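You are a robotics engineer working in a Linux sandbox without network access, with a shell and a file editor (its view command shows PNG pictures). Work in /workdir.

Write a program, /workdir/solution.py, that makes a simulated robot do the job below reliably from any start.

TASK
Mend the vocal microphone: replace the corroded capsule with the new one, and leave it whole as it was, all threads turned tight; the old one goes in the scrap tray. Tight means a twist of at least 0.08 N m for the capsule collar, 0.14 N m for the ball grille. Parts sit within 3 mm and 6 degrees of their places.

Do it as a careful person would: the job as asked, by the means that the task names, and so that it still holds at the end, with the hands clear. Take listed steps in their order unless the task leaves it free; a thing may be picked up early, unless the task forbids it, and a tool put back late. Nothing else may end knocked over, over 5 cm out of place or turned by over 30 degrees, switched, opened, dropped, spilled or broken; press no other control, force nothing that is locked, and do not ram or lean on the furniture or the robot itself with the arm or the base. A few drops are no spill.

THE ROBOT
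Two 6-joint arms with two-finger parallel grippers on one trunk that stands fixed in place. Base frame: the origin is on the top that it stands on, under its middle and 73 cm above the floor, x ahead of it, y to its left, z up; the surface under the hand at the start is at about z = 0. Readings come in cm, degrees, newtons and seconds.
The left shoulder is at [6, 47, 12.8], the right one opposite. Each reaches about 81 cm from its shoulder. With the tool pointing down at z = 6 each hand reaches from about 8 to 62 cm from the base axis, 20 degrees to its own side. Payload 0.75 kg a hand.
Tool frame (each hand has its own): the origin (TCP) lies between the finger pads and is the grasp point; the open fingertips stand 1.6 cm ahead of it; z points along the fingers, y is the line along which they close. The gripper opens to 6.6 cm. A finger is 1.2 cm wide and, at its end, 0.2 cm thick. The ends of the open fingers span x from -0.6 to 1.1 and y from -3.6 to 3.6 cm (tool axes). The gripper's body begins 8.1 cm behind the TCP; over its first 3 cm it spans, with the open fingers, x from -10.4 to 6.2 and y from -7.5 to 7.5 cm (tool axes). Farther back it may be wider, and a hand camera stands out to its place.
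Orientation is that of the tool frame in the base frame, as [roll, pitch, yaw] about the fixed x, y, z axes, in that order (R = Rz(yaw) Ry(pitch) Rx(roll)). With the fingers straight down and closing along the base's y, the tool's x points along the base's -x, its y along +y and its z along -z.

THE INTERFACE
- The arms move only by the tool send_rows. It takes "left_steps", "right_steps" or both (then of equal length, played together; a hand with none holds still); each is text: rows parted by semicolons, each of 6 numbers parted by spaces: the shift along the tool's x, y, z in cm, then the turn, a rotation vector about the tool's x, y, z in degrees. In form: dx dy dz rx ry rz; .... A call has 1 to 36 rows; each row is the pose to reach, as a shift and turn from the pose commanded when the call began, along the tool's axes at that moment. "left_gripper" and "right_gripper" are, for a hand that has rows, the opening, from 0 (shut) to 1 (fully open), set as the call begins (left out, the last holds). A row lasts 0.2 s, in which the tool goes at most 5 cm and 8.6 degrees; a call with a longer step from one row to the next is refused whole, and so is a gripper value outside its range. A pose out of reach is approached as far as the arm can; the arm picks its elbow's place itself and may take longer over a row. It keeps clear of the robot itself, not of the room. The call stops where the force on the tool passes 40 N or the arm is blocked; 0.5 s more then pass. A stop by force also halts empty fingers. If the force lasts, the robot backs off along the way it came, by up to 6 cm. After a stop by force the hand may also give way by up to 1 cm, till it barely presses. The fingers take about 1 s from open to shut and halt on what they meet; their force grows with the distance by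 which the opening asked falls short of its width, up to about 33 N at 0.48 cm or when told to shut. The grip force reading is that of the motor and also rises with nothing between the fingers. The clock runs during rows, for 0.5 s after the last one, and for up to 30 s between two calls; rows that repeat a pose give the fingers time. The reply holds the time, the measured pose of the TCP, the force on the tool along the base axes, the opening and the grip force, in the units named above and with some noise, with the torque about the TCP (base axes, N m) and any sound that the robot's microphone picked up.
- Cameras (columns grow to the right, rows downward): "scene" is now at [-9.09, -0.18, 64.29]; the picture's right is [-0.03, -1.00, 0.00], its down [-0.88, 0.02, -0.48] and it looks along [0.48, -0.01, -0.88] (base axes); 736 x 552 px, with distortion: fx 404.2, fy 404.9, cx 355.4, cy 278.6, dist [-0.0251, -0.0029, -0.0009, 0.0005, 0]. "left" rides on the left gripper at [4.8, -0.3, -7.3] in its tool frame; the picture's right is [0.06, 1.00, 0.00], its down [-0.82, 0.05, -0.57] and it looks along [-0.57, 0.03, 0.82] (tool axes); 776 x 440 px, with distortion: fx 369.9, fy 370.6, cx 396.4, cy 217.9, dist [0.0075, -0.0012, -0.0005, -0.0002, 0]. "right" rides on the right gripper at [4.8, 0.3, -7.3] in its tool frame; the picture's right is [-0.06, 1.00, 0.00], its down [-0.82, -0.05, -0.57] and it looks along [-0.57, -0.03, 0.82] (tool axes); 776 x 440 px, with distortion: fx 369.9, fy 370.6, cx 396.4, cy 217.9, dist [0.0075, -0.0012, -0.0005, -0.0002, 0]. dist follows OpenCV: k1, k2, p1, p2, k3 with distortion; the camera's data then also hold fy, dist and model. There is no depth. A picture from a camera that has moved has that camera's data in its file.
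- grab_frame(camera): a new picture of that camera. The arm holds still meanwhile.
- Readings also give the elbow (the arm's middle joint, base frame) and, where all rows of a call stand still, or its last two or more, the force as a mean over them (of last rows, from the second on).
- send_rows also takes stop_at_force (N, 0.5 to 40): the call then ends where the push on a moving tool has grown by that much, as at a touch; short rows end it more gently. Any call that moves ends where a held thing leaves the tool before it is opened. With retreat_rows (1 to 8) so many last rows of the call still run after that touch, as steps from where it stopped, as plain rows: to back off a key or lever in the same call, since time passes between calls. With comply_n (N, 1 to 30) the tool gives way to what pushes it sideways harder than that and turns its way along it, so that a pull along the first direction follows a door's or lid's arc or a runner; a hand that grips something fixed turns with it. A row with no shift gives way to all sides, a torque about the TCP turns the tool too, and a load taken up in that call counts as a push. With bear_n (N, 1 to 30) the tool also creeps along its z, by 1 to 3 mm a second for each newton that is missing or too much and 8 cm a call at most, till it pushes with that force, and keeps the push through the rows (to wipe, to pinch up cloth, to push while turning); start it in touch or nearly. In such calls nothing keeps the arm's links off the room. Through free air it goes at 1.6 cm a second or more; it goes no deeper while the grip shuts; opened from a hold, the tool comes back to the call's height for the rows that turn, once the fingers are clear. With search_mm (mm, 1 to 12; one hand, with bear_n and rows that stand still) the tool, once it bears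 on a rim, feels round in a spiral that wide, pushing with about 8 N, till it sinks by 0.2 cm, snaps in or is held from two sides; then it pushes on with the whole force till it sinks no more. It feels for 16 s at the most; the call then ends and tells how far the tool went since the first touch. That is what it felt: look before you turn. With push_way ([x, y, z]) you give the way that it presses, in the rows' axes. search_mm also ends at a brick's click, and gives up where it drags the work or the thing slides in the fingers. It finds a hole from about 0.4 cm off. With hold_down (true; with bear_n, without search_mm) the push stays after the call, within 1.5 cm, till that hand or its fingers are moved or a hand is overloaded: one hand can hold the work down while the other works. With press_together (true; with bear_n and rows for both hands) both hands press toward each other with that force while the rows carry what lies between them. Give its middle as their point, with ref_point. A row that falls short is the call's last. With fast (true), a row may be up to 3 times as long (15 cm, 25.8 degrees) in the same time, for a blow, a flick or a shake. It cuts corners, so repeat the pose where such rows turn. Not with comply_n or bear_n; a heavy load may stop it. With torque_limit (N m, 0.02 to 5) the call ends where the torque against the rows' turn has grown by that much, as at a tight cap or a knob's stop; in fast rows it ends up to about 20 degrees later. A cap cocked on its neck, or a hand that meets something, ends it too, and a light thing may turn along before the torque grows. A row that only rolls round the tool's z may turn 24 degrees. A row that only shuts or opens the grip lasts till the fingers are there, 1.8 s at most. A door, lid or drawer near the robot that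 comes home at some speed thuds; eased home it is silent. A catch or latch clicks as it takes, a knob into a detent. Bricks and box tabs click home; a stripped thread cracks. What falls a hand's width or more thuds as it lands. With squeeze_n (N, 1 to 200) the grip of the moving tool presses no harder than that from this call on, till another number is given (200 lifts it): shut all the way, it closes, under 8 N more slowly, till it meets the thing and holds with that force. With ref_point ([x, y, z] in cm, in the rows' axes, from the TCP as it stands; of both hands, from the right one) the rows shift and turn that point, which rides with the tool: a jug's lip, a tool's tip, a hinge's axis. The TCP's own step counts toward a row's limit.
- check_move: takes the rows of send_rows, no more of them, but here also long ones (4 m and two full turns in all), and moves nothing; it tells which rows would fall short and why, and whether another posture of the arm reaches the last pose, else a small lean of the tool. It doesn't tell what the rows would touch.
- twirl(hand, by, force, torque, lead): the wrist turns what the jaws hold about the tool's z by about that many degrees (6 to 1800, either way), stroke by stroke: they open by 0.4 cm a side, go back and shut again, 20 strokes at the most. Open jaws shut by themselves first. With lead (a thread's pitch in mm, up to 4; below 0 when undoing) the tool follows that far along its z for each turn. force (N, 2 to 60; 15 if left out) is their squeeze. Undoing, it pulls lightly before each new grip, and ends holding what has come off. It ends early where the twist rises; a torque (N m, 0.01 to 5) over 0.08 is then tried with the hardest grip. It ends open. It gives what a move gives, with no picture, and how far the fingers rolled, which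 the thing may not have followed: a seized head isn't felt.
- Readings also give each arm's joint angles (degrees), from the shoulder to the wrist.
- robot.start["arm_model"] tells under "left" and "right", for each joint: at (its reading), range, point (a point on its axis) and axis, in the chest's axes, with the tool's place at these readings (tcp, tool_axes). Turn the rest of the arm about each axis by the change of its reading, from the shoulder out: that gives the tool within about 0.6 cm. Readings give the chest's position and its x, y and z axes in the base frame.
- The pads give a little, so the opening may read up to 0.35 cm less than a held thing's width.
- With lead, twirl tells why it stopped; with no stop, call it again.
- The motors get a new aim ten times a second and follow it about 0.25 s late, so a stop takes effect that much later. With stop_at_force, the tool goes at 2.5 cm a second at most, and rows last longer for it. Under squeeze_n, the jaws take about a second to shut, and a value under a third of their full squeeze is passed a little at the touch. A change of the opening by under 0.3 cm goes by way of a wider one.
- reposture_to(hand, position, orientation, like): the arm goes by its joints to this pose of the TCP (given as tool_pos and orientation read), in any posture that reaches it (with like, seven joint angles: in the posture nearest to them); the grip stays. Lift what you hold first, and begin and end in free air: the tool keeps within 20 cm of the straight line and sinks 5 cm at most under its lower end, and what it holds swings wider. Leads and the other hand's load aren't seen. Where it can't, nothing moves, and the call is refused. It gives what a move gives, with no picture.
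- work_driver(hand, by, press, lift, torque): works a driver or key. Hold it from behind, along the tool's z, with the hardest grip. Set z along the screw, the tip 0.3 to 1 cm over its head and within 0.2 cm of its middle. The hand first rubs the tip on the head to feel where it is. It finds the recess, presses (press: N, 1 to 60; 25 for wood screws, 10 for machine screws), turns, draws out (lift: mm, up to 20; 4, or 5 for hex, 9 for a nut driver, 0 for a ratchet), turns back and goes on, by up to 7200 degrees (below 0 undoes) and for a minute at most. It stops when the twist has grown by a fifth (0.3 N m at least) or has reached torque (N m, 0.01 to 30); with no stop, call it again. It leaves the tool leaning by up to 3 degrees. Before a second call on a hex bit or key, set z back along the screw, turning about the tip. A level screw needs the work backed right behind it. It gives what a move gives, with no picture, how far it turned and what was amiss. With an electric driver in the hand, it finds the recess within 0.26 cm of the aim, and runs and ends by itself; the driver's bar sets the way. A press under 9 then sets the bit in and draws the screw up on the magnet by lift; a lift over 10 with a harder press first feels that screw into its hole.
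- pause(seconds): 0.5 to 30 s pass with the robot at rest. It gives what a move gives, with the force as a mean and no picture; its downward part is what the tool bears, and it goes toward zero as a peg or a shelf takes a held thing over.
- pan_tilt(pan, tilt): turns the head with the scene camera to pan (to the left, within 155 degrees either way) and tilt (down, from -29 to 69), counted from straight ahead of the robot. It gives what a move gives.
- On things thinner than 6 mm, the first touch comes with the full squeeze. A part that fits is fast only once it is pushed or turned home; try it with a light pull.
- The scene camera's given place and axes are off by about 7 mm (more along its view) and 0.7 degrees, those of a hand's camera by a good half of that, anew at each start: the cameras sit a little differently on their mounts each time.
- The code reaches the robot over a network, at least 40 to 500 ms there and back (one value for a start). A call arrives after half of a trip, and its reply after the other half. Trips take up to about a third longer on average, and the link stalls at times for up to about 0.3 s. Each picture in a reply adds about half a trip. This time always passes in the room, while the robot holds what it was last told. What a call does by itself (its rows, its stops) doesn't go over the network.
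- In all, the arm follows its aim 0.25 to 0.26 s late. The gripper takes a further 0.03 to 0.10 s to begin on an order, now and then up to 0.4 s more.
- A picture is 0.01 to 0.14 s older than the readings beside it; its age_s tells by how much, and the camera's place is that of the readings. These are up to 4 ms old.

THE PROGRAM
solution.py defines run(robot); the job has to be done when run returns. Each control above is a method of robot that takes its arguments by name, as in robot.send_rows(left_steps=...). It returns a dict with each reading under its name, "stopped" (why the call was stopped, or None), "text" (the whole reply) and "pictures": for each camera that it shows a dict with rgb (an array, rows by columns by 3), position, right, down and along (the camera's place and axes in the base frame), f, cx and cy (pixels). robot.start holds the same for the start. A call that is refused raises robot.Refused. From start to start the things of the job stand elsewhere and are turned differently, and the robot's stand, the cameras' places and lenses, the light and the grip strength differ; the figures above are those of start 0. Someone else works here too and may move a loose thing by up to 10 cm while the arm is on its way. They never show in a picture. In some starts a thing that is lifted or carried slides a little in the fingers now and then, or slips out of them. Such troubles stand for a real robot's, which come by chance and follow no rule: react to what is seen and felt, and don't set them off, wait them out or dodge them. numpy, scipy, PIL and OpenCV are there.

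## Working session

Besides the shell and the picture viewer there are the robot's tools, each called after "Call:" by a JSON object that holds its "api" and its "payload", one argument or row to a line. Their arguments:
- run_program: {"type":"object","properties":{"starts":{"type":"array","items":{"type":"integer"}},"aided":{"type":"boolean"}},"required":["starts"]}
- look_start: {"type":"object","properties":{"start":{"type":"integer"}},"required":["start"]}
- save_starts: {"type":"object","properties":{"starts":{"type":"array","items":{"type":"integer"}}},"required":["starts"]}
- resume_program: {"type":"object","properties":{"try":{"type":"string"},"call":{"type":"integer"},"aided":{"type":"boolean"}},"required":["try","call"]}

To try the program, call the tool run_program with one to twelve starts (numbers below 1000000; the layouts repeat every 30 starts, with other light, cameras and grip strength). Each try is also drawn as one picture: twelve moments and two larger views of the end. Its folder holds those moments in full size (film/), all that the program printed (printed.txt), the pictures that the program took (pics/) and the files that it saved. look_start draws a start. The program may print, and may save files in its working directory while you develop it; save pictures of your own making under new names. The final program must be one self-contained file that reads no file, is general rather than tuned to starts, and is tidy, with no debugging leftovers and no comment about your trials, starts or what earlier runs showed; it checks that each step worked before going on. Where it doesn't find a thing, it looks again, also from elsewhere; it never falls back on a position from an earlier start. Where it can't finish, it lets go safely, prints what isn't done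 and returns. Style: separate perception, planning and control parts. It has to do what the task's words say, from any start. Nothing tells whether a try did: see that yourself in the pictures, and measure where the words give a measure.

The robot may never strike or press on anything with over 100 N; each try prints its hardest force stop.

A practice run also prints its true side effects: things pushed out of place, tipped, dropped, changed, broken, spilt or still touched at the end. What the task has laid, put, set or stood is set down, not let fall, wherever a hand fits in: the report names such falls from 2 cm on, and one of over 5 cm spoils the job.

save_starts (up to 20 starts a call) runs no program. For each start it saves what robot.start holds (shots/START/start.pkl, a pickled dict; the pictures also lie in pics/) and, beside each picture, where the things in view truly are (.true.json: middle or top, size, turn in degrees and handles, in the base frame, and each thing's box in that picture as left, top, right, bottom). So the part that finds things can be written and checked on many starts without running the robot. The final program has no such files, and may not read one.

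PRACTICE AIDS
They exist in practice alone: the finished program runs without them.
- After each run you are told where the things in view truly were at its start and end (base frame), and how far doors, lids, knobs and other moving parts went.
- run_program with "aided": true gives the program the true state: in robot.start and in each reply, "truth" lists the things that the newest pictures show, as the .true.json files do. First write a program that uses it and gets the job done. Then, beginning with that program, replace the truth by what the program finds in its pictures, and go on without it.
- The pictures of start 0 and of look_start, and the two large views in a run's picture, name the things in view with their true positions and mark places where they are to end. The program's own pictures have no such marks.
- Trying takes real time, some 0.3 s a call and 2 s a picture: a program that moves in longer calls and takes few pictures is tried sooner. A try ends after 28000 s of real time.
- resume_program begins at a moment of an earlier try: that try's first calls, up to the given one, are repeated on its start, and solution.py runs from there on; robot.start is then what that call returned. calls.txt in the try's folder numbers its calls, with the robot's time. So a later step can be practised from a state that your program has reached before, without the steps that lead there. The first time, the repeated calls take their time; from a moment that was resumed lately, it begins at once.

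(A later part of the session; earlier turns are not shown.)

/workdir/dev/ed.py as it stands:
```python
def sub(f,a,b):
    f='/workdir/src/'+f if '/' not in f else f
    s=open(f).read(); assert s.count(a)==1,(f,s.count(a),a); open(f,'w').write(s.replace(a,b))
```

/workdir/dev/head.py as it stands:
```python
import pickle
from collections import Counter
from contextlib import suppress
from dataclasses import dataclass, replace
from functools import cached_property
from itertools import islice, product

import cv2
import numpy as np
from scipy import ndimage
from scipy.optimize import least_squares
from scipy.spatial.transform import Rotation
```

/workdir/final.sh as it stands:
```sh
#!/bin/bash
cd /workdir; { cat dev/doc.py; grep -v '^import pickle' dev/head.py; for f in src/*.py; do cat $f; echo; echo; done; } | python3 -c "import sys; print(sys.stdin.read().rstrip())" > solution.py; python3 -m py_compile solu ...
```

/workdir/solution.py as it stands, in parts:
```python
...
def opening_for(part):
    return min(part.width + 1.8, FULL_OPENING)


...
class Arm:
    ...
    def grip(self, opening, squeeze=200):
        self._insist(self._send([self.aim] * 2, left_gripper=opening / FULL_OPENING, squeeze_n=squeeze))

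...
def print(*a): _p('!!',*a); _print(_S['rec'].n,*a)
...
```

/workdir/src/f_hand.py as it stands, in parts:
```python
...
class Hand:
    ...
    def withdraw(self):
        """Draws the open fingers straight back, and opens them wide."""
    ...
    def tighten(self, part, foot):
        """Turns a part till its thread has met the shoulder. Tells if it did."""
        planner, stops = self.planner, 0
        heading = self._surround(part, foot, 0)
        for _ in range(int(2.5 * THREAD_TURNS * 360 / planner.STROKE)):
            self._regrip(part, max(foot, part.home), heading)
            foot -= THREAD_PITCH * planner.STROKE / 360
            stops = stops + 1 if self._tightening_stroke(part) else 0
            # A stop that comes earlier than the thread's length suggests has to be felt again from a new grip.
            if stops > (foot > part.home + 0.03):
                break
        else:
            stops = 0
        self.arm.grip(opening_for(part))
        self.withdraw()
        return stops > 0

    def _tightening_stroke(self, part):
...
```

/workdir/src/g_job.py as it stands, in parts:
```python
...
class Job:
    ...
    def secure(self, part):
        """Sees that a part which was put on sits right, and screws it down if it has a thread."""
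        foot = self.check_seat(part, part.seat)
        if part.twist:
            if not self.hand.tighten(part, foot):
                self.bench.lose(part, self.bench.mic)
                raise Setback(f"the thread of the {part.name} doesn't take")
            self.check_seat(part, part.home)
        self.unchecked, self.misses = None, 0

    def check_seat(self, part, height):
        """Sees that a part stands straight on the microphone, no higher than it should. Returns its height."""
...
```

```bash
cd /workdir && ./final.sh && cp solution.py dev/final_056.py && cp -r src dev/src_056 && wc -l solution.py && awk 'length>120' solution.py | wc -l && grep -n -i -E "pickle|open\(|truth|_S\[|debug|trial|start [0-9]" solution.py; head -26 solution.py; python3 -m pyflakes solution.py 2>&1 | head; ls runs | sed 's/.*start//' | sort -un | tr '\n' ' '
```

```text
1889 solution.py
0
"""Mends the vocal microphone with the left arm and its camera.

The hand first looks the table over, which also tells it the errors of its joints and of its camera.
It then unscrews the ball grille, lifts off the pop filter, unscrews the collar, pulls the corroded
capsule and lays it in the scrap tray, and builds the microphone up again with the new capsule.
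Each part is seen before it is taken, in the fingers, and on its seat; each thread is turned till it
meets its shoulder. A part that was moved or has slipped is looked for and taken up again.

Lengths are in cm, angles in degrees, forces in N and twists in N m.
"""

from collections import Counter
from contextlib import suppress
from dataclasses import dataclass, replace
from functools import cached_property
from itertools import islice, product

import cv2
import numpy as np
from scipy import ndimage
from scipy.optimize import least_squares
from scipy.spatial.transform import Rotation


# ======================================================================
# Geometry
python3.13: No module named pyflakes
0 1 2 3 4 5 6 7 8 15 16 17 20 21 22 25 27 30 309 310 311 312 313 314 318 319 323 324 326 328 600 601 602 603 604 605 606 607 608 609 610 611 612 613 614 615 616 617 618 619 620 621 4020 4021 4022 4023 4024 4025 4026 4027 4028 4035 4036 4049 4066 4096 70209 70210 70211 70213 70214 70217 70219 70220 70222 70224 70225 70227 
```

Call:
{"api": "run_program", "payload": {
  "starts": [51012,51018,51021,51023,51026,51028,51019,51017,51022,51027,51003,51016],
  "aided": false
}}

```text
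start 51012: the program ran to its end; ended at 1048 s after 708 calls; force stops 0; side effects: none; picture: runs/056_start51012/film.png
truly, at the start (base frame, cm): new capsule middle [26.3, 23.4, 2.0], turned -20.0 degrees; ball grille middle [19.8, 10.0, 15.1], turned -90.0 degrees; scrap tray top [12.8, 3.0, 0.4], turned -53.0 degrees; diffuser frame middle [27.3, -42.0, 1.6], turned -90.0 degrees; medium block middle [24.8, -58.5, 2.8], turned -99.0 degrees; capsule stand middle [16.8, 23.0, 1.3], turned -90.0 degrees; diffuser leaflet middle [56.7, -42.0, 13.3], turned -90.0 degrees; long block middle [24.8, -25.5, 4.0], turned -83.0 degrees; extra long block middle [40.8, -25.5, 5.3], turned -91.0 degrees; short block middle [32.8, -25.5, 1.5], turned -91.0 degrees; short block middle [16.8, -25.5, 1.5], turned -83.0 degrees; microphone leaflet middle [50.8, 14.0, 13.3], turned -78.0 degrees; extra long block middle [32.8, -17.5, 5.3], turned -85.0 degrees; long block middle [24.8, -17.5, 4.0], turned -94.0 degrees; medium block middle [16.8, -17.5, 2.8], turned -88.0 degrees; short block middle [40.8, -17.5, 1.5], turned -94.0 degrees
truly, at the end (base frame, cm): ball grille middle [19.8, 10.0, 15.1], turned -16.0 degrees; corroded capsule middle [13.0, 2.8, 2.4], turned -134.0 degrees; scrap tray top [12.8, 2.9, 0.4], turned -53.0 degrees; capsule stand middle [16.8, 23.0, 1.3], turned -90.0 degrees; scrap tray middle [12.8, 2.9, 1.4], turned -53.0 degrees; diffuser frame middle [27.3, -42.0, 1.6], turned -90.0 degrees; medium block middle [24.8, -58.5, 2.8], turned -99.0 degrees; diffuser leaflet middle [56.7, -42.0, 13.3], turned -90.0 degrees; long block middle [24.8, -25.5, 4.0], turned -83.0 degrees; extra long block middle [40.8,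 -25.5, 5.3], turned -91.0 degrees; microphone leaflet middle [50.8, 14.0, 13.3], turned -78.0 degrees; short block middle [32.8, -25.5, 1.5], turned -91.0 degrees; short block middle [16.8, -25.5, 1.5], turned -83.0 degrees; extra long block middle [32.8, -17.5, 5.3], turned -85.0 degrees; long block middle [24.8, -17.5, 4.0], turned -94.0 degrees; medium block middle [16.8, -17.5, 2.8], turned -88.0 degrees
The microphone is mended and the corroded capsule is in the scrap tray.

start 51018: the program ran to its end; ended at 930 s after 708 calls; force stops 0; side effects: none; picture: runs/056_start51018/film.png
truly, at the start (base frame, cm): new capsule middle [4.6, 23.1, 2.0], turned 29.0 degrees; ball grille middle [14.8, 5.0, 15.1], turned -90.0 degrees; scrap tray top [25.3, -3.9, 0.4], turned 56.0 degrees; diffuser leaflet middle [51.7, -47.0, 13.3], turned -90.0 degrees; extra long block middle [35.8, -30.5, 5.3], turned -91.0 degrees; microphone leaflet middle [44.4, 12.6, 13.3], turned -88.0 degrees; diffuser frame middle [22.3, -47.0, 1.6], turned -90.0 degrees; short block middle [27.8, -30.5, 1.5], turned -91.0 degrees; capsule stand middle [11.8, 18.0, 1.3], turned -90.0 degrees; long block middle [19.8, -30.5, 4.0], turned -83.0 degrees; extra long block middle [27.8, -22.5, 5.3], turned -85.0 degrees; medium block middle [19.8, -63.5, 2.8], turned -99.0 degrees; short block middle [35.8, -22.5, 1.5], turned -94.0 degrees; long block middle [19.8, -22.5, 4.0], turned -94.0 degrees; short block middle [11.8, -30.5, 1.5], turned -83.0 degrees
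truly, at the end (base frame, cm): ball grille middle [14.8, 5.0, 15.1], turned -42.0 degrees; corroded capsule middle [25.4, -3.7, 2.4], turned -74.0 degrees; scrap tray top [25.3, -3.9, 0.4], turned 56.0 degrees; diffuser leaflet middle [51.7, -47.0, 13.3], turned -90.0 degrees; capsule stand middle [11.8, 18.0, 1.3], turned -90.0 degrees; extra long block middle [35.8, -30.5, 5.3], turned -91.0 degrees; microphone leaflet middle [44.4, 12.6, 13.3], turned -88.0 degrees; diffuser frame middle [22.3, -47.0, 1.6], turned -90.0 degrees; short block middle [27.8, -30.5, 1.5], turned -91.0 degrees; long block middle [19.8, -30.5, 4.0], turned -83.0 degrees; scrap tray middle [25.3, -3.9, 1.4], turned 56.0 degrees; extra long block middle [27.8, -22.5, 5.3], turned -85.0 degrees; medium block middle [19.8, -63.5, 2.8], turned -99.0 degrees; short block middle [35.8, -22.5, 1.5], turned -94.0 degrees; long block middle [19.8, -22.5, 4.0], turned -94.0 degrees; short block middle [11.8, -30.5, 1.5], turned -83.0 degrees
The microphone is mended and the corroded capsule is in the scrap tray.

start 51021: the program ran to its end; ended at 969 s after 706 calls; force stops 0; side effects: none; picture: runs/056_start51021/film.png
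truly, at the start (base frame, cm): new capsule middle [19.8, 5.5, 2.9], turned -63.0 degrees; ball grille middle [19.8, 10.0, 15.1], turned -90.0 degrees; scrap tray top [13.3, -3.4, 0.4], turned -86.0 degrees; diffuser frame middle [27.3, -42.0, 1.6], turned -90.0 degrees; medium block middle [24.8, -58.5, 2.8], turned -99.0 degrees; microphone leaflet middle [45.2, 13.5, 13.3], turned -74.0 degrees; diffuser leaflet middle [56.7, -42.0, 13.3], turned -90.0 degrees; long block middle [24.8, -25.5, 4.0], turned -83.0 degrees; extra long block middle [40.8, -25.5, 5.3], turned -91.0 degrees; capsule stand middle [16.8, 23.0, 1.3], turned -90.0 degrees; short block middle [32.8, -25.5, 1.5], turned -91.0 degrees; short block middle [16.8, -25.5, 1.5], turned -83.0 degrees; extra long block middle [32.8, -17.5, 5.3], turned -85.0 degrees; long block middle [24.8, -17.5, 4.0], turned -94.0 degrees; medium block middle [16.8, -17.5, 2.8], turned -88.0 degrees; short block middle [40.8, -17.5, 1.5], turned -94.0 degrees
truly, at the end (base frame, cm): ball grille middle [19.8, 10.0, 15.1], turned -18.0 degrees; corroded capsule middle [13.3, -3.1, 2.4], turned -90.0 degrees; scrap tray top [13.3, -3.4, 0.4], turned -86.0 degrees; capsule stand middle [16.8, 23.0, 1.3], turned -90.0 degrees; diffuser frame middle [27.3, -42.0, 1.6], turned -90.0 degrees; medium block middle [24.8, -58.5, 2.8], turned -99.0 degrees; microphone leaflet middle [45.2, 13.5, 13.3], turned -74.0 degrees; scrap tray middle [13.3, -3.4, 1.4], turned -86.0 degrees; diffuser leaflet middle [56.7, -42.0, 13.3], turned -90.0 degrees; long block middle [24.8, -25.5, 4.0], turned -83.0 degrees; extra long block middle [40.8, -25.5, 5.3], turned -91.0 degrees; short block middle [32.8, -25.5, 1.5], turned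 -91.0 degrees; short block middle [16.8, -25.5, 1.5], turned -83.0 degrees; extra long block middle [32.8, -17.5, 5.3], turned -85.0 degrees; long block middle [24.8, -17.5, 4.0], turned -94.0 degrees; medium block middle [16.8, -17.5, 2.8], turned -88.0 degrees
Setback: the capsule collar isn't where it was
The microphone is mended and the corroded capsule is in the scrap tray.

start 51023: the program ran to its end; ended at 990 s after 666 calls; force stops 0; side effects: none; picture: runs/056_start51023/film.png
truly, at the start (base frame, cm): new capsule middle [9.5, 16.1, 2.0], turned 95.0 degrees; ball grille middle [19.8, 10.0, 15.1], turned -90.0 degrees; scrap tray top [13.3, -2.8, 0.4], turned -117.0 degrees; diffuser leaflet middle [56.7, -42.0, 13.3], turned -90.0 degrees; diffuser frame middle [27.3, -42.0, 1.6], turned -90.0 degrees; extra long block middle [40.8, -25.5, 5.3], turned -91.0 degrees; medium block middle [24.8, -58.5, 2.8], turned -99.0 degrees; capsule stand middle [16.8, 23.0, 1.3], turned -90.0 degrees; short block middle [32.8, -25.5, 1.5], turned -91.0 degrees; long block middle [24.8, -25.5, 4.0], turned -83.0 degrees; extra long block middle [32.8, -17.5, 5.3], turned -85.0 degrees; microphone leaflet middle [48.0, 9.2, 13.3], turned -86.0 degrees; short block middle [40.8, -17.5, 1.5], turned -94.0 degrees; long block middle [24.8, -17.5, 4.0], turned -94.0 degrees; short block middle [16.8, -25.5, 1.5], turned -83.0 degrees
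truly, at the end (base frame, cm): ball grille middle [19.8, 10.0, 15.1], turned 2.0 degrees; corroded capsule middle [13.3, -3.1, 2.4], turned -88.0 degrees; scrap tray top [13.3, -2.9, 0.4], turned -117.0 degrees; capsule stand middle [16.8, 23.0, 1.3], turned -90.0 degrees; diffuser leaflet middle [56.7, -42.0, 13.3], turned -90.0 degrees; diffuser frame middle [27.3, -42.0, 1.6], turned -90.0 degrees; extra long block middle [40.8, -25.5, 5.3], turned -91.0 degrees; medium block middle [24.8, -58.5, 2.8], turned -99.0 degrees; scrap tray middle [13.3, -2.9, 1.4], turned -117.0 degrees; short block middle [32.8, -25.5, 1.5], turned -91.0 degrees; long block middle [24.8, -25.5, 4.0], turned -83.0 degrees; microphone leaflet middle [48.0, 9.2, 13.3], turned -86.0 degrees; extra long block middle [32.8, -17.5, 5.3], turned -85.0 degrees; short block middle [40.8, -17.5, 1.5], turned -94.0 degrees; long block middle [24.8, -17.5, 4.0], turned -94.0 degrees; short block middle [16.8, -25.5, 1.5], turned -83.0 degrees
The microphone is mended and the corroded capsule is in the scrap tray.

start 51026: the program ran to its end; ended at 1241 s after 785 calls; force stops 0; side effects: none; picture: runs/056_start51026/film.png
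truly, at the start (base frame, cm): new capsule middle [9.7, 15.0, 2.0], turned 134.0 degrees; ball grille middle [19.8, 0.0, 15.1], turned -90.0 degrees; scrap tray top [16.0, -16.7, 0.4], turned -119.0 degrees; extra long block middle [40.8, -35.5, 5.3], turned -91.0 degrees; diffuser leaflet middle [56.7, -52.0, 13.3], turned -90.0 degrees; capsule stand middle [16.8, 13.0, 1.3], turned -90.0 degrees; short block middle [32.8, -35.5, 1.5], turned -91.0 degrees; diffuser frame middle [27.3, -52.0, 1.6], turned -90.0 degrees; long block middle [24.8, -35.5, 4.0], turned -83.0 degrees; extra long block middle [32.8, -27.5, 5.3], turned -85.0 degrees; microphone leaflet middle [50.3, 6.5, 13.3], turned -101.0 degrees; short block middle [40.8, -27.5, 1.5], turned -94.0 degrees; long block middle [24.8, -27.5, 4.0], turned -94.0 degrees; medium block middle [24.8, -68.5, 2.8], turned -99.0 degrees; short block middle [16.8, -35.5, 1.5], turned -83.0 degrees; medium block middle [16.8, -27.5, 2.8], turned -88.0 degrees
truly, at the end (base frame, cm): ball grille middle [19.8, 0.0, 15.1], turned -16.0 degrees; corroded capsule middle [16.1, -14.9, 1.4], turned 117.0 degrees; scrap tray top [16.0, -16.8, 0.4], turned -119.0 degrees; capsule stand middle [16.8, 13.0, 1.3], turned -90.0 degrees; extra long block middle [40.8, -35.5, 5.3], turned -91.0 degrees; diffuser leaflet middle [56.7, -52.0, 13.3], turned -90.0 degrees; short block middle [32.8, -35.5, 1.5], turned -91.0 degrees; diffuser frame middle [27.3, -52.0, 1.6], turned -90.0 degrees; long block middle [24.8, -35.5, 4.0], turned -83.0 degrees; extra long block middle [32.8, -27.5, 5.3], turned -85.0 degrees; short block middle [40.8, -27.5, 1.5], turned -94.0 degrees; long block middle [24.8, -27.5, 4.0], turned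 -94.0 degrees; medium block middle [24.8, -68.5, 2.8], turned -99.0 degrees; short block middle [16.8, -35.5, 1.5], turned -83.0 degrees; microphone leaflet middle [50.3, 6.5, 13.3], turned -101.0 degrees; medium block middle [16.8, -27.5, 2.8], turned -88.0 degrees
Setback: the ball grille isn't where it was
The microphone is mended and the corroded capsule is in the scrap tray.

start 51028: the program ran to its end; ended at 871 s after 676 calls; force stops 0; side effects: none; picture: runs/056_start51028/film.png
truly, at the start (base frame, cm): new capsule middle [22.9, 22.4, 2.0], turned -139.0 degrees; ball grille middle [19.8, 10.0, 15.1], turned -90.0 degrees; scrap tray top [15.2, -2.1, 0.4], turned -107.0 degrees; diffuser leaflet middle [56.7, -42.0, 13.3], turned -90.0 degrees; diffuser frame middle [27.3, -42.0, 1.6], turned -90.0 degrees; extra long block middle [40.8, -25.5, 5.3], turned -91.0 degrees; medium block middle [24.8, -58.5, 2.8], turned -99.0 degrees; capsule stand middle [16.8, 23.0, 1.3], turned -90.0 degrees; short block middle [32.8, -25.5, 1.5], turned -91.0 degrees; long block middle [24.8, -25.5, 4.0], turned -83.0 degrees; microphone leaflet middle [44.3, 11.5, 13.3], turned -85.0 degrees; extra long block middle [32.8, -17.5, 5.3], turned -85.0 degrees; short block middle [40.8, -17.5, 1.5], turned -94.0 degrees; long block middle [24.8, -17.5, 4.0], turned -94.0 degrees; short block middle [16.8, -25.5, 1.5], turned -83.0 degrees
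truly, at the end (base frame, cm): ball grille middle [19.8, 10.0, 15.1], turned 176.0 degrees; corroded capsule middle [15.4, -2.0, 2.4], turned -90.0 degrees; scrap tray top [15.2, -2.4, 0.4], turned -107.0 degrees; capsule stand middle [16.8, 23.0, 1.3], turned -90.0 degrees; diffuser leaflet middle [56.7, -42.0, 13.3], turned -90.0 degrees; diffuser frame middle [27.3, -42.0, 1.6], turned -90.0 degrees; extra long block middle [40.8, -25.5, 5.3], turned -91.0 degrees; medium block middle [24.8, -58.5, 2.8], turned -99.0 degrees; microphone leaflet middle [44.3, 11.5, 13.3], turned -85.0 degrees; scrap tray middle [15.2, -2.4, 1.4], turned -107.0 degrees; short block middle [32.8, -25.5, 1.5], turned -91.0 degrees; long block middle [24.8, -25.5, 4.0], turned -83.0 degrees; extra long block middle [32.8, -17.5, 5.3], turned -85.0 degrees; short block middle [40.8, -17.5, 1.5], turned -94.0 degrees; long block middle [24.8, -17.5, 4.0], turned -94.0 degrees; short block middle [16.8, -25.5, 1.5], turned -83.0 degrees
The microphone is mended and the corroded capsule is in the scrap tray.

start 51019: the program ran to its end; ended at 1152 s after 727 calls; force stops 0; side effects: none; picture: runs/056_start51019/film.png
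truly, at the start (base frame, cm): new capsule middle [15.2, 32.3, 2.0], turned -10.0 degrees; ball grille middle [19.8, 10.0, 15.1], turned -90.0 degrees; scrap tray top [13.5, 0.6, 0.4], turned -125.0 degrees; diffuser frame middle [27.3, -42.0, 1.6], turned -90.0 degrees; medium block middle [24.8, -58.5, 2.8], turned -99.0 degrees; diffuser leaflet middle [56.7, -42.0, 13.3], turned -90.0 degrees; long block middle [24.8, -25.5, 4.0], turned -83.0 degrees; extra long block middle [40.8, -25.5, 5.3], turned -91.0 degrees; short block middle [32.8, -25.5, 1.5], turned -91.0 degrees; capsule stand middle [16.8, 23.0, 1.3], turned -90.0 degrees; short block middle [16.8, -25.5, 1.5], turned -83.0 degrees; extra long block middle [32.8, -17.5, 5.3], turned -85.0 degrees; long block middle [24.8, -17.5, 4.0], turned -94.0 degrees; medium block middle [16.8, -17.5, 2.8], turned -88.0 degrees; short block middle [40.8, -17.5, 1.5], turned -94.0 degrees
truly, at the end (base frame, cm): ball grille middle [19.8, 10.0, 15.1], turned 3.0 degrees; corroded capsule middle [13.7, 0.3, 2.4], turned -90.0 degrees; scrap tray top [13.5, 0.6, 0.4], turned -125.0 degrees; capsule stand middle [16.8, 23.0, 1.3], turned -90.0 degrees; diffuser frame middle [27.3, -42.0, 1.6], turned -90.0 degrees; scrap tray middle [13.5, 0.6, 1.4], turned -125.0 degrees; medium block middle [24.8, -58.5, 2.8], turned -99.0 degrees; diffuser leaflet middle [56.7, -42.0, 13.3], turned -90.0 degrees; long block middle [24.8, -25.5, 4.0], turned -83.0 degrees; extra long block middle [40.8, -25.5, 5.3], turned -91.0 degrees; short block middle [32.8, -25.5, 1.5], turned -91.0 degrees; microphone leaflet middle [53.3, 11.0, 13.3], turned -82.0 degrees; short block middle [16.8, -25.5, 1.5], turned -83.0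 degrees; extra long block middle [32.8, -17.5, 5.3], turned -85.0 degrees; long block middle [24.8, -17.5, 4.0], turned -94.0 degrees; medium block middle [16.8, -17.5, 2.8], turned -88.0 degrees
Setback: the pop filter isn't where it was
The microphone is mended and the corroded capsule is in the scrap tray.

start 51017: the program ran to its end; ended at 1093 s after 760 calls; force stops 0; side effects: none; picture: runs/056_start51017/film.png
truly, at the start (base frame, cm): new capsule middle [9.1, 12.7, 1.0], turned 172.0 degrees; ball grille middle [19.8, 10.0, 15.1], turned -90.0 degrees; scrap tray top [18.2, -5.3, 0.4], turned -91.0 degrees; diffuser frame middle [27.3, -42.0, 1.6], turned -90.0 degrees; medium block middle [24.8, -58.5, 2.8], turned -99.0 degrees; diffuser leaflet middle [56.7, -42.0, 13.3], turned -90.0 degrees; long block middle [24.8, -25.5, 4.0], turned -83.0 degrees; microphone leaflet middle [49.5, 13.0, 13.3], turned -80.0 degrees; extra long block middle [40.8, -25.5, 5.3], turned -91.0 degrees; short block middle [32.8, -25.5, 1.5], turned -91.0 degrees; short block middle [16.8, -25.5, 1.5], turned -83.0 degrees; extra long block middle [32.8, -17.5, 5.3], turned -85.0 degrees; capsule stand middle [9.8, 20.1, 1.3], turned -93.0 degrees; long block middle [24.8, -17.5, 4.0], turned -94.0 degrees; medium block middle [16.8, -17.5, 2.8], turned -88.0 degrees; short block middle [40.8, -17.5, 1.5], turned -94.0 degrees
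truly, at the end (base frame, cm): ball grille middle [19.8, 10.0, 15.1], turned -14.0 degrees; corroded capsule middle [17.9, -5.3, 2.4], turned -87.0 degrees; scrap tray top [18.2, -5.3, 0.4], turned -91.0 degrees; capsule stand middle [9.8, 20.1, 1.3], turned -93.0 degrees; diffuser frame middle [27.3, -42.0, 1.6], turned -90.0 degrees; medium block middle [24.8, -58.5, 2.8], turned -99.0 degrees; microphone leaflet middle [49.5, 13.0, 13.3], turned -80.0 degrees; scrap tray middle [18.2, -5.3, 1.4], turned -91.0 degrees; diffuser leaflet middle [56.7, -42.0, 13.3], turned -90.0 degrees; long block middle [24.8, -25.5, 4.0], turned -83.0 degrees; extra long block middle [40.8, -25.5, 5.3], turned -91.0 degrees; short block middle [32.8, -25.5, 1.5], turned -91.0 degrees; short block middle [16.8, -25.5, 1.5], turned -83.0 degrees; extra long block middle [32.8, -17.5, 5.3], turned -85.0 degrees; long block middle [24.8, -17.5, 4.0], turned -94.0 degrees; medium block middle [16.8, -17.5, 2.8], turned -88.0 degrees
The microphone is mended and the corroded capsule is in the scrap tray.

start 51022: the program ran to its end; ended at 958 s after 747 calls; force stops 0; side effects: none; picture: runs/056_start51022/film.png
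truly, at the start (base frame, cm): new capsule middle [24.3, 7.5, 1.0], turned 17.0 degrees; ball grille middle [19.8, 0.0, 15.1], turned -90.0 degrees; scrap tray top [23.6, -17.1, 0.4], turned -69.0 degrees; extra long block middle [40.8, -35.5, 5.3], turned -91.0 degrees; diffuser leaflet middle [56.7, -52.0, 13.3], turned -90.0 degrees; capsule stand middle [16.8, 13.0, 1.3], turned -90.0 degrees; short block middle [32.8, -35.5, 1.5], turned -91.0 degrees; diffuser frame middle [27.3, -52.0, 1.6], turned -90.0 degrees; microphone leaflet middle [50.6, 9.2, 13.3], turned -75.0 degrees; long block middle [24.8, -35.5, 4.0], turned -83.0 degrees; extra long block middle [32.8, -27.5, 5.3], turned -85.0 degrees; short block middle [40.8, -27.5, 1.5], turned -94.0 degrees; long block middle [24.8, -27.5, 4.0], turned -94.0 degrees; medium block middle [24.8, -68.5, 2.8], turned -99.0 degrees; short block middle [16.8, -35.5, 1.5], turned -83.0 degrees; scrap tray middle [23.6, -17.1, 1.4], turned -69.0 degrees
truly, at the end (base frame, cm): ball grille middle [19.8, 0.0, 15.1], turned -18.0 degrees; corroded capsule middle [24.2, -16.7, 1.4], turned 39.0 degrees; scrap tray top [23.6, -17.1, 0.4], turned -69.0 degrees; capsule stand middle [16.8, 13.0, 1.3], turned -90.0 degrees; extra long block middle [40.8, -35.5, 5.3], turned -91.0 degrees; diffuser leaflet middle [56.7, -52.0, 13.3], turned -90.0 degrees; short block middle [32.8, -35.5, 1.5], turned -91.0 degrees; diffuser frame middle [27.3, -52.0, 1.6], turned -90.0 degrees; long block middle [24.8, -35.5, 4.0], turned -83.0 degrees; extra long block middle [32.8, -27.5, 5.3], turned -85.0 degrees; short block middle [40.8, -27.5, 1.5], turned -94.0 degrees; long block middle [24.8, -27.5, 4.0], turned -94.0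 degrees; medium block middle [24.8, -68.5, 2.8], turned -99.0 degrees; short block middle [16.8, -35.5, 1.5], turned -83.0 degrees; microphone leaflet middle [50.6, 9.2, 13.3], turned -75.0 degrees; medium block middle [16.8, -27.5, 2.8], turned -88.0 degrees
The microphone is mended and the corroded capsule is in the scrap tray.

start 51027: the program ran to its end; ended at 979 s after 698 calls; force stops 0; side effects: none; picture: runs/056_start51027/film.png
truly, at the start (base frame, cm): new capsule middle [18.7, 18.6, 2.0], turned 150.0 degrees; ball grille middle [19.8, 10.0, 15.1], turned -90.0 degrees; scrap tray top [12.7, -2.4, 0.4], turned -86.0 degrees; diffuser frame middle [27.3, -42.0, 1.6], turned -90.0 degrees; medium block middle [24.8, -58.5, 2.8], turned -99.0 degrees; diffuser leaflet middle [56.7, -42.0, 13.3], turned -90.0 degrees; long block middle [24.8, -25.5, 4.0], turned -83.0 degrees; extra long block middle [40.8, -25.5, 5.3], turned -91.0 degrees; short block middle [32.8, -25.5, 1.5], turned -91.0 degrees; capsule stand middle [22.3, 21.4, 1.3], turned -78.0 degrees; short block middle [16.8, -25.5, 1.5], turned -83.0 degrees; extra long block middle [32.8, -17.5, 5.3], turned -85.0 degrees; microphone leaflet middle [46.3, 12.5, 13.3], turned -102.0 degrees; long block middle [24.8, -17.5, 4.0], turned -94.0 degrees; medium block middle [16.8, -17.5, 2.8], turned -88.0 degrees; short block middle [40.8, -17.5, 1.5], turned -94.0 degrees
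truly, at the end (base frame, cm): ball grille middle [19.8, 10.0, 15.1], turned -12.0 degrees; corroded capsule middle [12.7, -2.7, 2.4], turned -90.0 degrees; scrap tray top [12.7, -2.5, 0.4], turned -86.0 degrees; capsule stand middle [22.3, 21.4, 1.3], turned -78.0 degrees; diffuser frame middle [27.3, -42.0, 1.6], turned -90.0 degrees; medium block middle [24.8, -58.5, 2.8], turned -99.0 degrees; microphone leaflet middle [46.3, 12.5, 13.3], turned -102.0 degrees; scrap tray middle [12.7, -2.5, 1.4], turned -86.0 degrees; diffuser leaflet middle [56.7, -42.0, 13.3], turned -90.0 degrees; long block middle [24.8, -25.5, 4.0], turned -83.0 degrees; extra long block middle [40.8, -25.5, 5.3], turned -91.0 degrees; short block middle [32.8, -25.5, 1.5], turned -91.0 degrees; short block middle [16.8, -25.5, 1.5], turned -83.0 degrees; extra long block middle [32.8, -17.5, 5.3], turned -85.0 degrees; long block middle [24.8, -17.5, 4.0], turned -94.0 degrees; medium block middle [16.8, -17.5, 2.8], turned -88.0 degrees
Setback: the pop filter isn't where it was
The microphone is mended and the corroded capsule is in the scrap tray.

start 51003: the program ran to its end; ended at 910 s after 727 calls; force stops 0; side effects: none; picture: runs/056_start51003/film.png
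truly, at the start (base frame, cm): new capsule middle [26.3, 1.6, 2.0], turned -20.0 degrees; ball grille middle [19.8, 0.0, 15.1], turned -90.0 degrees; scrap tray top [22.3, -13.1, 0.4], turned -67.0 degrees; extra long block middle [40.8, -35.5, 5.3], turned -91.0 degrees; diffuser leaflet middle [56.7, -52.0, 13.3], turned -90.0 degrees; capsule stand middle [16.8, 13.0, 1.3], turned -90.0 degrees; microphone leaflet middle [47.3, -0.1, 13.3], turned -74.0 degrees; short block middle [32.8, -35.5, 1.5], turned -91.0 degrees; diffuser frame middle [27.3, -52.0, 1.6], turned -90.0 degrees; long block middle [24.8, -35.5, 4.0], turned -83.0 degrees; extra long block middle [32.8, -27.5, 5.3], turned -85.0 degrees; short block middle [40.8, -27.5, 1.5], turned -94.0 degrees; long block middle [24.8, -27.5, 4.0], turned -94.0 degrees; medium block middle [24.8, -68.5, 2.8], turned -99.0 degrees; scrap tray middle [22.3, -13.1, 1.4], turned -67.0 degrees; short block middle [16.8, -35.5, 1.5], turned -83.0 degrees
truly, at the end (base frame, cm): ball grille middle [19.8, 0.0, 15.1], turned -58.0 degrees; corroded capsule middle [23.1, -10.0, 1.4], turned 19.0 degrees; scrap tray top [22.2, -13.1, 0.4], turned -67.0 degrees; capsule stand middle [16.8, 13.0, 1.3], turned -90.0 degrees; extra long block middle [40.8, -35.5, 5.3], turned -91.0 degrees; diffuser leaflet middle [56.7, -52.0, 13.3], turned -90.0 degrees; short block middle [32.8, -35.5, 1.5], turned -91.0 degrees; diffuser frame middle [27.3, -52.0, 1.6], turned -90.0 degrees; long block middle [24.8, -35.5, 4.0], turned -83.0 degrees; extra long block middle [32.8, -27.5, 5.3], turned -85.0 degrees; short block middle [40.8, -27.5, 1.5], turned -94.0 degrees; long block middle [24.8, -27.5, 4.0], turned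 -94.0 degrees; medium block middle [24.8, -68.5, 2.8], turned -99.0 degrees; short block middle [16.8, -35.5, 1.5], turned -83.0 degrees; medium block middle [16.8, -27.5, 2.8], turned -88.0 degrees; microphone leaflet middle [47.3, -0.1, 13.3], turned -74.0 degrees
The microphone is mended and the corroded capsule is in the scrap tray.

start 51016: the program ran to its end; ended at 1039 s after 686 calls; force stops 0; side effects: none; picture: runs/056_start51016/film.png
truly, at the start (base frame, cm): new capsule middle [23.8, -1.2, 2.0], turned -126.0 degrees; ball grille middle [19.8, 0.0, 15.1], turned -90.0 degrees; scrap tray top [12.3, -12.2, 0.4], turned -55.0 degrees; microphone leaflet middle [41.9, 11.9, 13.3], turned -86.0 degrees; extra long block middle [40.8, -35.5, 5.3], turned -91.0 degrees; diffuser leaflet middle [56.7, -52.0, 13.3], turned -90.0 degrees; short block middle [32.8, -35.5, 1.5], turned -91.0 degrees; capsule stand middle [16.8, 13.0, 1.3], turned -90.0 degrees; diffuser frame middle [27.3, -52.0, 1.6], turned -90.0 degrees; long block middle [24.8, -35.5, 4.0], turned -83.0 degrees; extra long block middle [32.8, -27.5, 5.3], turned -85.0 degrees; short block middle [40.8, -27.5, 1.5], turned -94.0 degrees; long block middle [24.8, -27.5, 4.0], turned -94.0 degrees; medium block middle [24.8, -68.5, 2.8], turned -99.0 degrees; short block middle [16.8, -35.5, 1.5], turned -83.0 degrees; scrap tray middle [12.3, -12.2, 1.4], turned -55.0 degrees
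truly, at the end (base frame, cm): ball grille middle [19.8, 0.0, 15.1], turned 123.0 degrees; corroded capsule middle [12.8, -9.7, 1.4], turned 100.0 degrees; scrap tray top [12.3, -12.2, 0.4], turned -55.0 degrees; capsule stand middle [16.8, 13.0, 1.3], turned -90.0 degrees; extra long block middle [40.8, -35.5, 5.3], turned -91.0 degrees; diffuser leaflet middle [56.7, -52.0, 13.3], turned -90.0 degrees; microphone leaflet middle [41.9, 11.9, 13.3], turned -86.0 degrees; short block middle [32.8, -35.5, 1.5], turned -91.0 degrees; diffuser frame middle [27.3, -52.0, 1.6], turned -90.0 degrees; long block middle [24.8, -35.5, 4.0], turned -83.0 degrees; extra long block middle [32.8, -27.5, 5.3], turned -85.0 degrees; short block middle [40.8, -27.5, 1.5], turned -94.0 degrees; long block middle [24.8, -27.5, 4.0], turned -94.0 degrees; medium block middle [24.8, -68.5, 2.8], turned -99.0 degrees; short block middle [16.8, -35.5, 1.5], turned -83.0 degrees; medium block middle [16.8, -27.5, 2.8], turned -88.0 degrees
The microphone is mended and the corroded capsule is in the scrap tray.
```

```bash
cd /workdir && cat dev/sheet.py; python3 dev/sheet.py dev/v.png runs/056_start*; grep -n -m3 -A3 "torque_limit" runs/056_start51012/calls.txt | cut -c1-260 | head; tail -25 runs/056_start51012/calls.txt | cut -c1-200
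```

```text
import sys,glob,json,os,cv2,numpy as np
def pics(r):
    out=[]
    for f in sorted(glob.glob(r+'/pics/*_left.png'),key=lambda n:int(os.path.basename(n).split('_')[0])):
        j=json.load(open(f[:-3]+'json')); out.append((f,j))
    return out
def px(j,p):
    d=np.array(p)-j['position']; z=d@j['along']; return np.array([j['cx']+j['f']*(d@j['right'])/z,j['cy']+j['f']*(d@j['down'])/z]),z
rows=[]
for r in sys.argv[2:]:
    P=pics(r); calls=[l.split() for l in open(r+'/calls.txt')]
    g=[int(c[0]) for c in calls if c[3]=='grab_frame']; P=P[-len(g):]
    # pairs of views taken within three calls of each other, after the survey
    pairs=[i for i in range(16,len(g)-1) if g[i+1]-g[i]==2 and P[i][1]['position'][2]>20 and (i+2>=len(g) or True)]
    seen=[]
    for i in pairs:
        j=P[i][1]; hit=np.array(j['position'])+16*np.array(j['along'])
        if hit[2]>9 and (not seen or i>seen[-1]+1): seen.append(i)
    ims=[]
    for i in seen[-6:]+[len(g)-1]:
        a=cv2.imread(P[i][0]); a=a[50:330,256:536]; a=cv2.resize(a,(190,190),interpolation=cv2.INTER_AREA)
        cv2.putText(a,f'{r[-4:]} c{g[i]}',(3,14),0,.45,(0,255,255),1); ims.append(a)
    while len(ims)<7: ims.insert(0,ims[0]*0)
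    rows.append(np.hstack(ims))
cv2.imwrite(sys.argv[1],np.vstack(rows))
684 1007.0 s send_rows
685 1008.0 s send_rows
686 1009.0 s send_rows
687 1010.0 s send_rows
688 1011.0 s send_rows
689 1012.0 s send_rows
690 1013.0 s send_rows
691 1014.0 s send_rows
692 1015.4 s send_rows
693 1016.4 s send_rows
694 1017.4 s send_rows
695 1018.4 s send_rows
696 1019.4 s send_rows
697 1020.4 s send_rows
698 1021.4 s send_rows
699 1022.6 s send_rows
700 1025.6 s send_rows
701 1025.8 s grab_frame
702 1030.4 s send_rows
703 1030.7 s grab_frame
704 1034.9 s send_rows
705 1035.2 s grab_frame
706 1040.8 s send_rows
707 1041.0 s grab_frame
708 1047.9 s send_rows
```

View /workdir/dev/v.png

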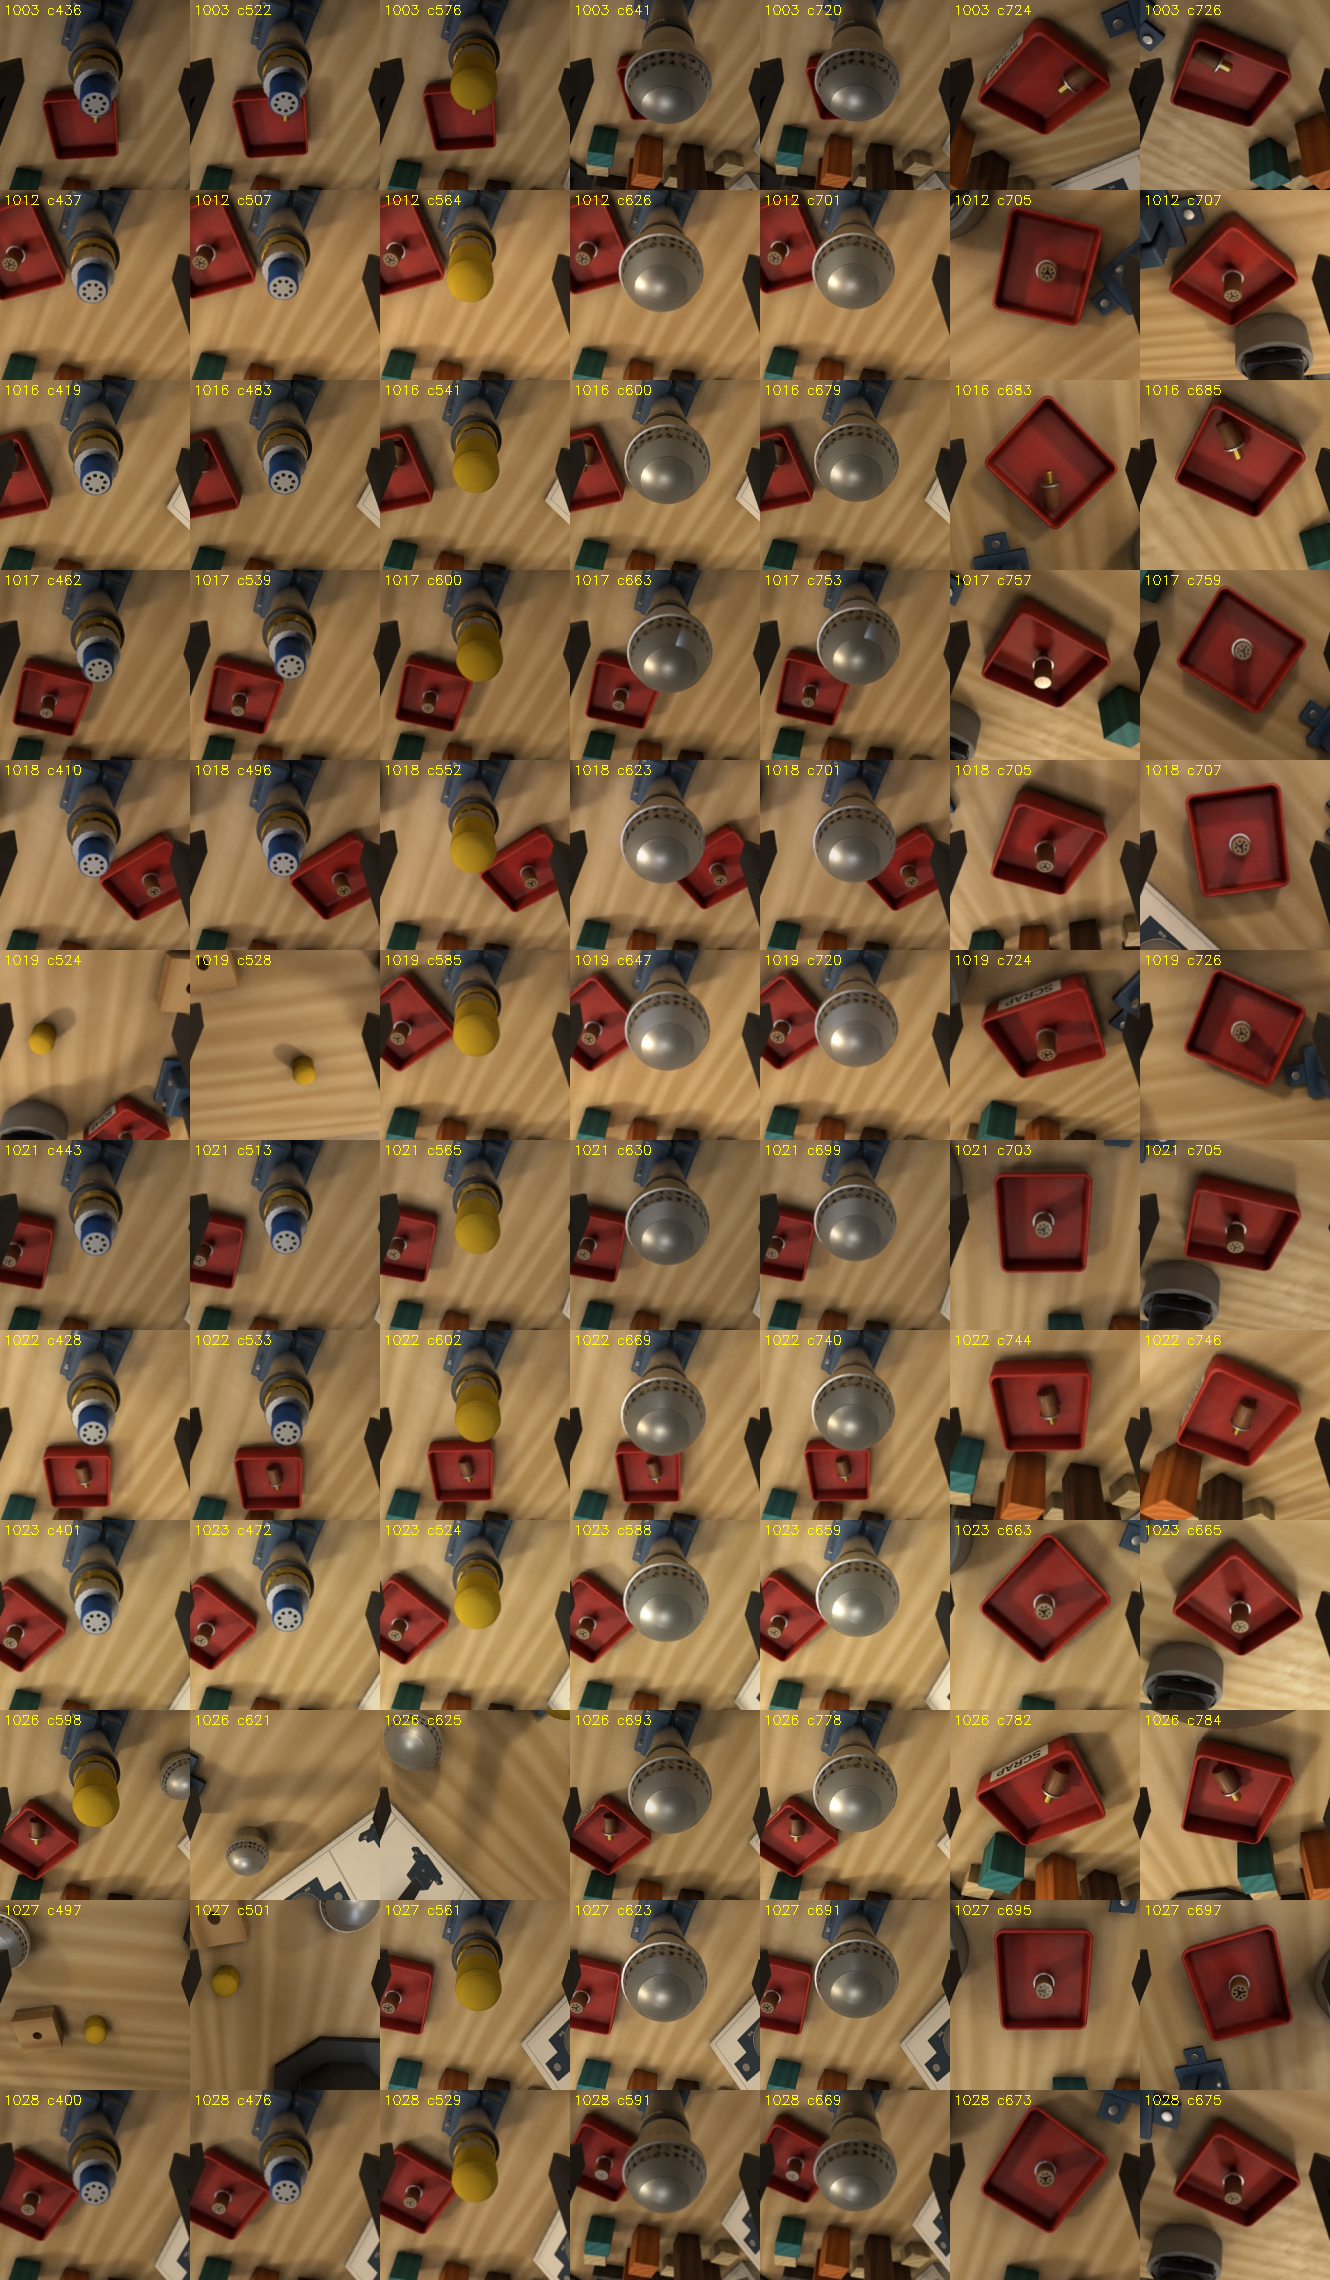

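```bash
cd /workdir && cat > /tmp/e3.py <<'E'
exec(open('/workdir/dev/ed.py').read())
sub('f_hand.py','"""Turns a part till its thread has met the shoulder. Tells if it did."""','"""Turns a part till its thread has met the shoulder. Returns the twist there, or None if it never did."""')
sub('f_hand.py','''        planner, stops = self.planner, 0
''','''        planner, stops, twist = self.planner, 0, None
''')
sub('f_hand.py','''            if stops > (foot > part.home + 0.03):
                break
        else:
            stops = 0
        self.arm.grip(opening_for(part))
        self.withdraw()
        return stops > 0
''','''            if stops > (foot > part.home + 0.03):
                twist = self.arm.twist
                break
        self.arm.grip(opening_for(part))
        self.withdraw()
        return twist
''')
sub('g_job.py','''            if not self.hand.tighten(part, foot):
''','''            twist = self.hand.tighten(part, foot)
            if twist is None:
''')
sub('g_job.py','''            self.check_seat(part, part.home)
''','''            self.check_seat(part, part.home)
            print(f"The {part.name} is turned tight with {twist:.2f} N m.")
''')
E
python3 /tmp/e3.py && ./final.sh && diff dev/final_056.py solution.py; awk 'length>120' solution.py | wc -l
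sed -i 's/        if hit\[2\]>9 and/        if hit[2]>14 and/' dev/sheet.py; python3 dev/sheet.py dev/v.png runs/056_start51019 runs/056_start51026 runs/056_start51027
```

```text
1675,1676c1675,1676
<         """Turns a part till its thread has met the shoulder. Tells if it did."""
<         planner, stops = self.planner, 0
---
>         """Turns a part till its thread has met the shoulder. Returns the twist there, or None if it never did."""
>         planner, stops, twist = self.planner, 0, None
1683a1684
>                 twist = self.arm.twist
1685,1686d1685
<         else:
<             stops = 0
1689c1688
<         return stops > 0
---
>         return twist
1827c1826,1827
<             if not self.hand.tighten(part, foot):
---
>             twist = self.hand.tighten(part, foot)
>             if twist is None:
1830a1831
>             print(f"The {part.name} is turned tight with {twist:.2f} N m.")
0
```

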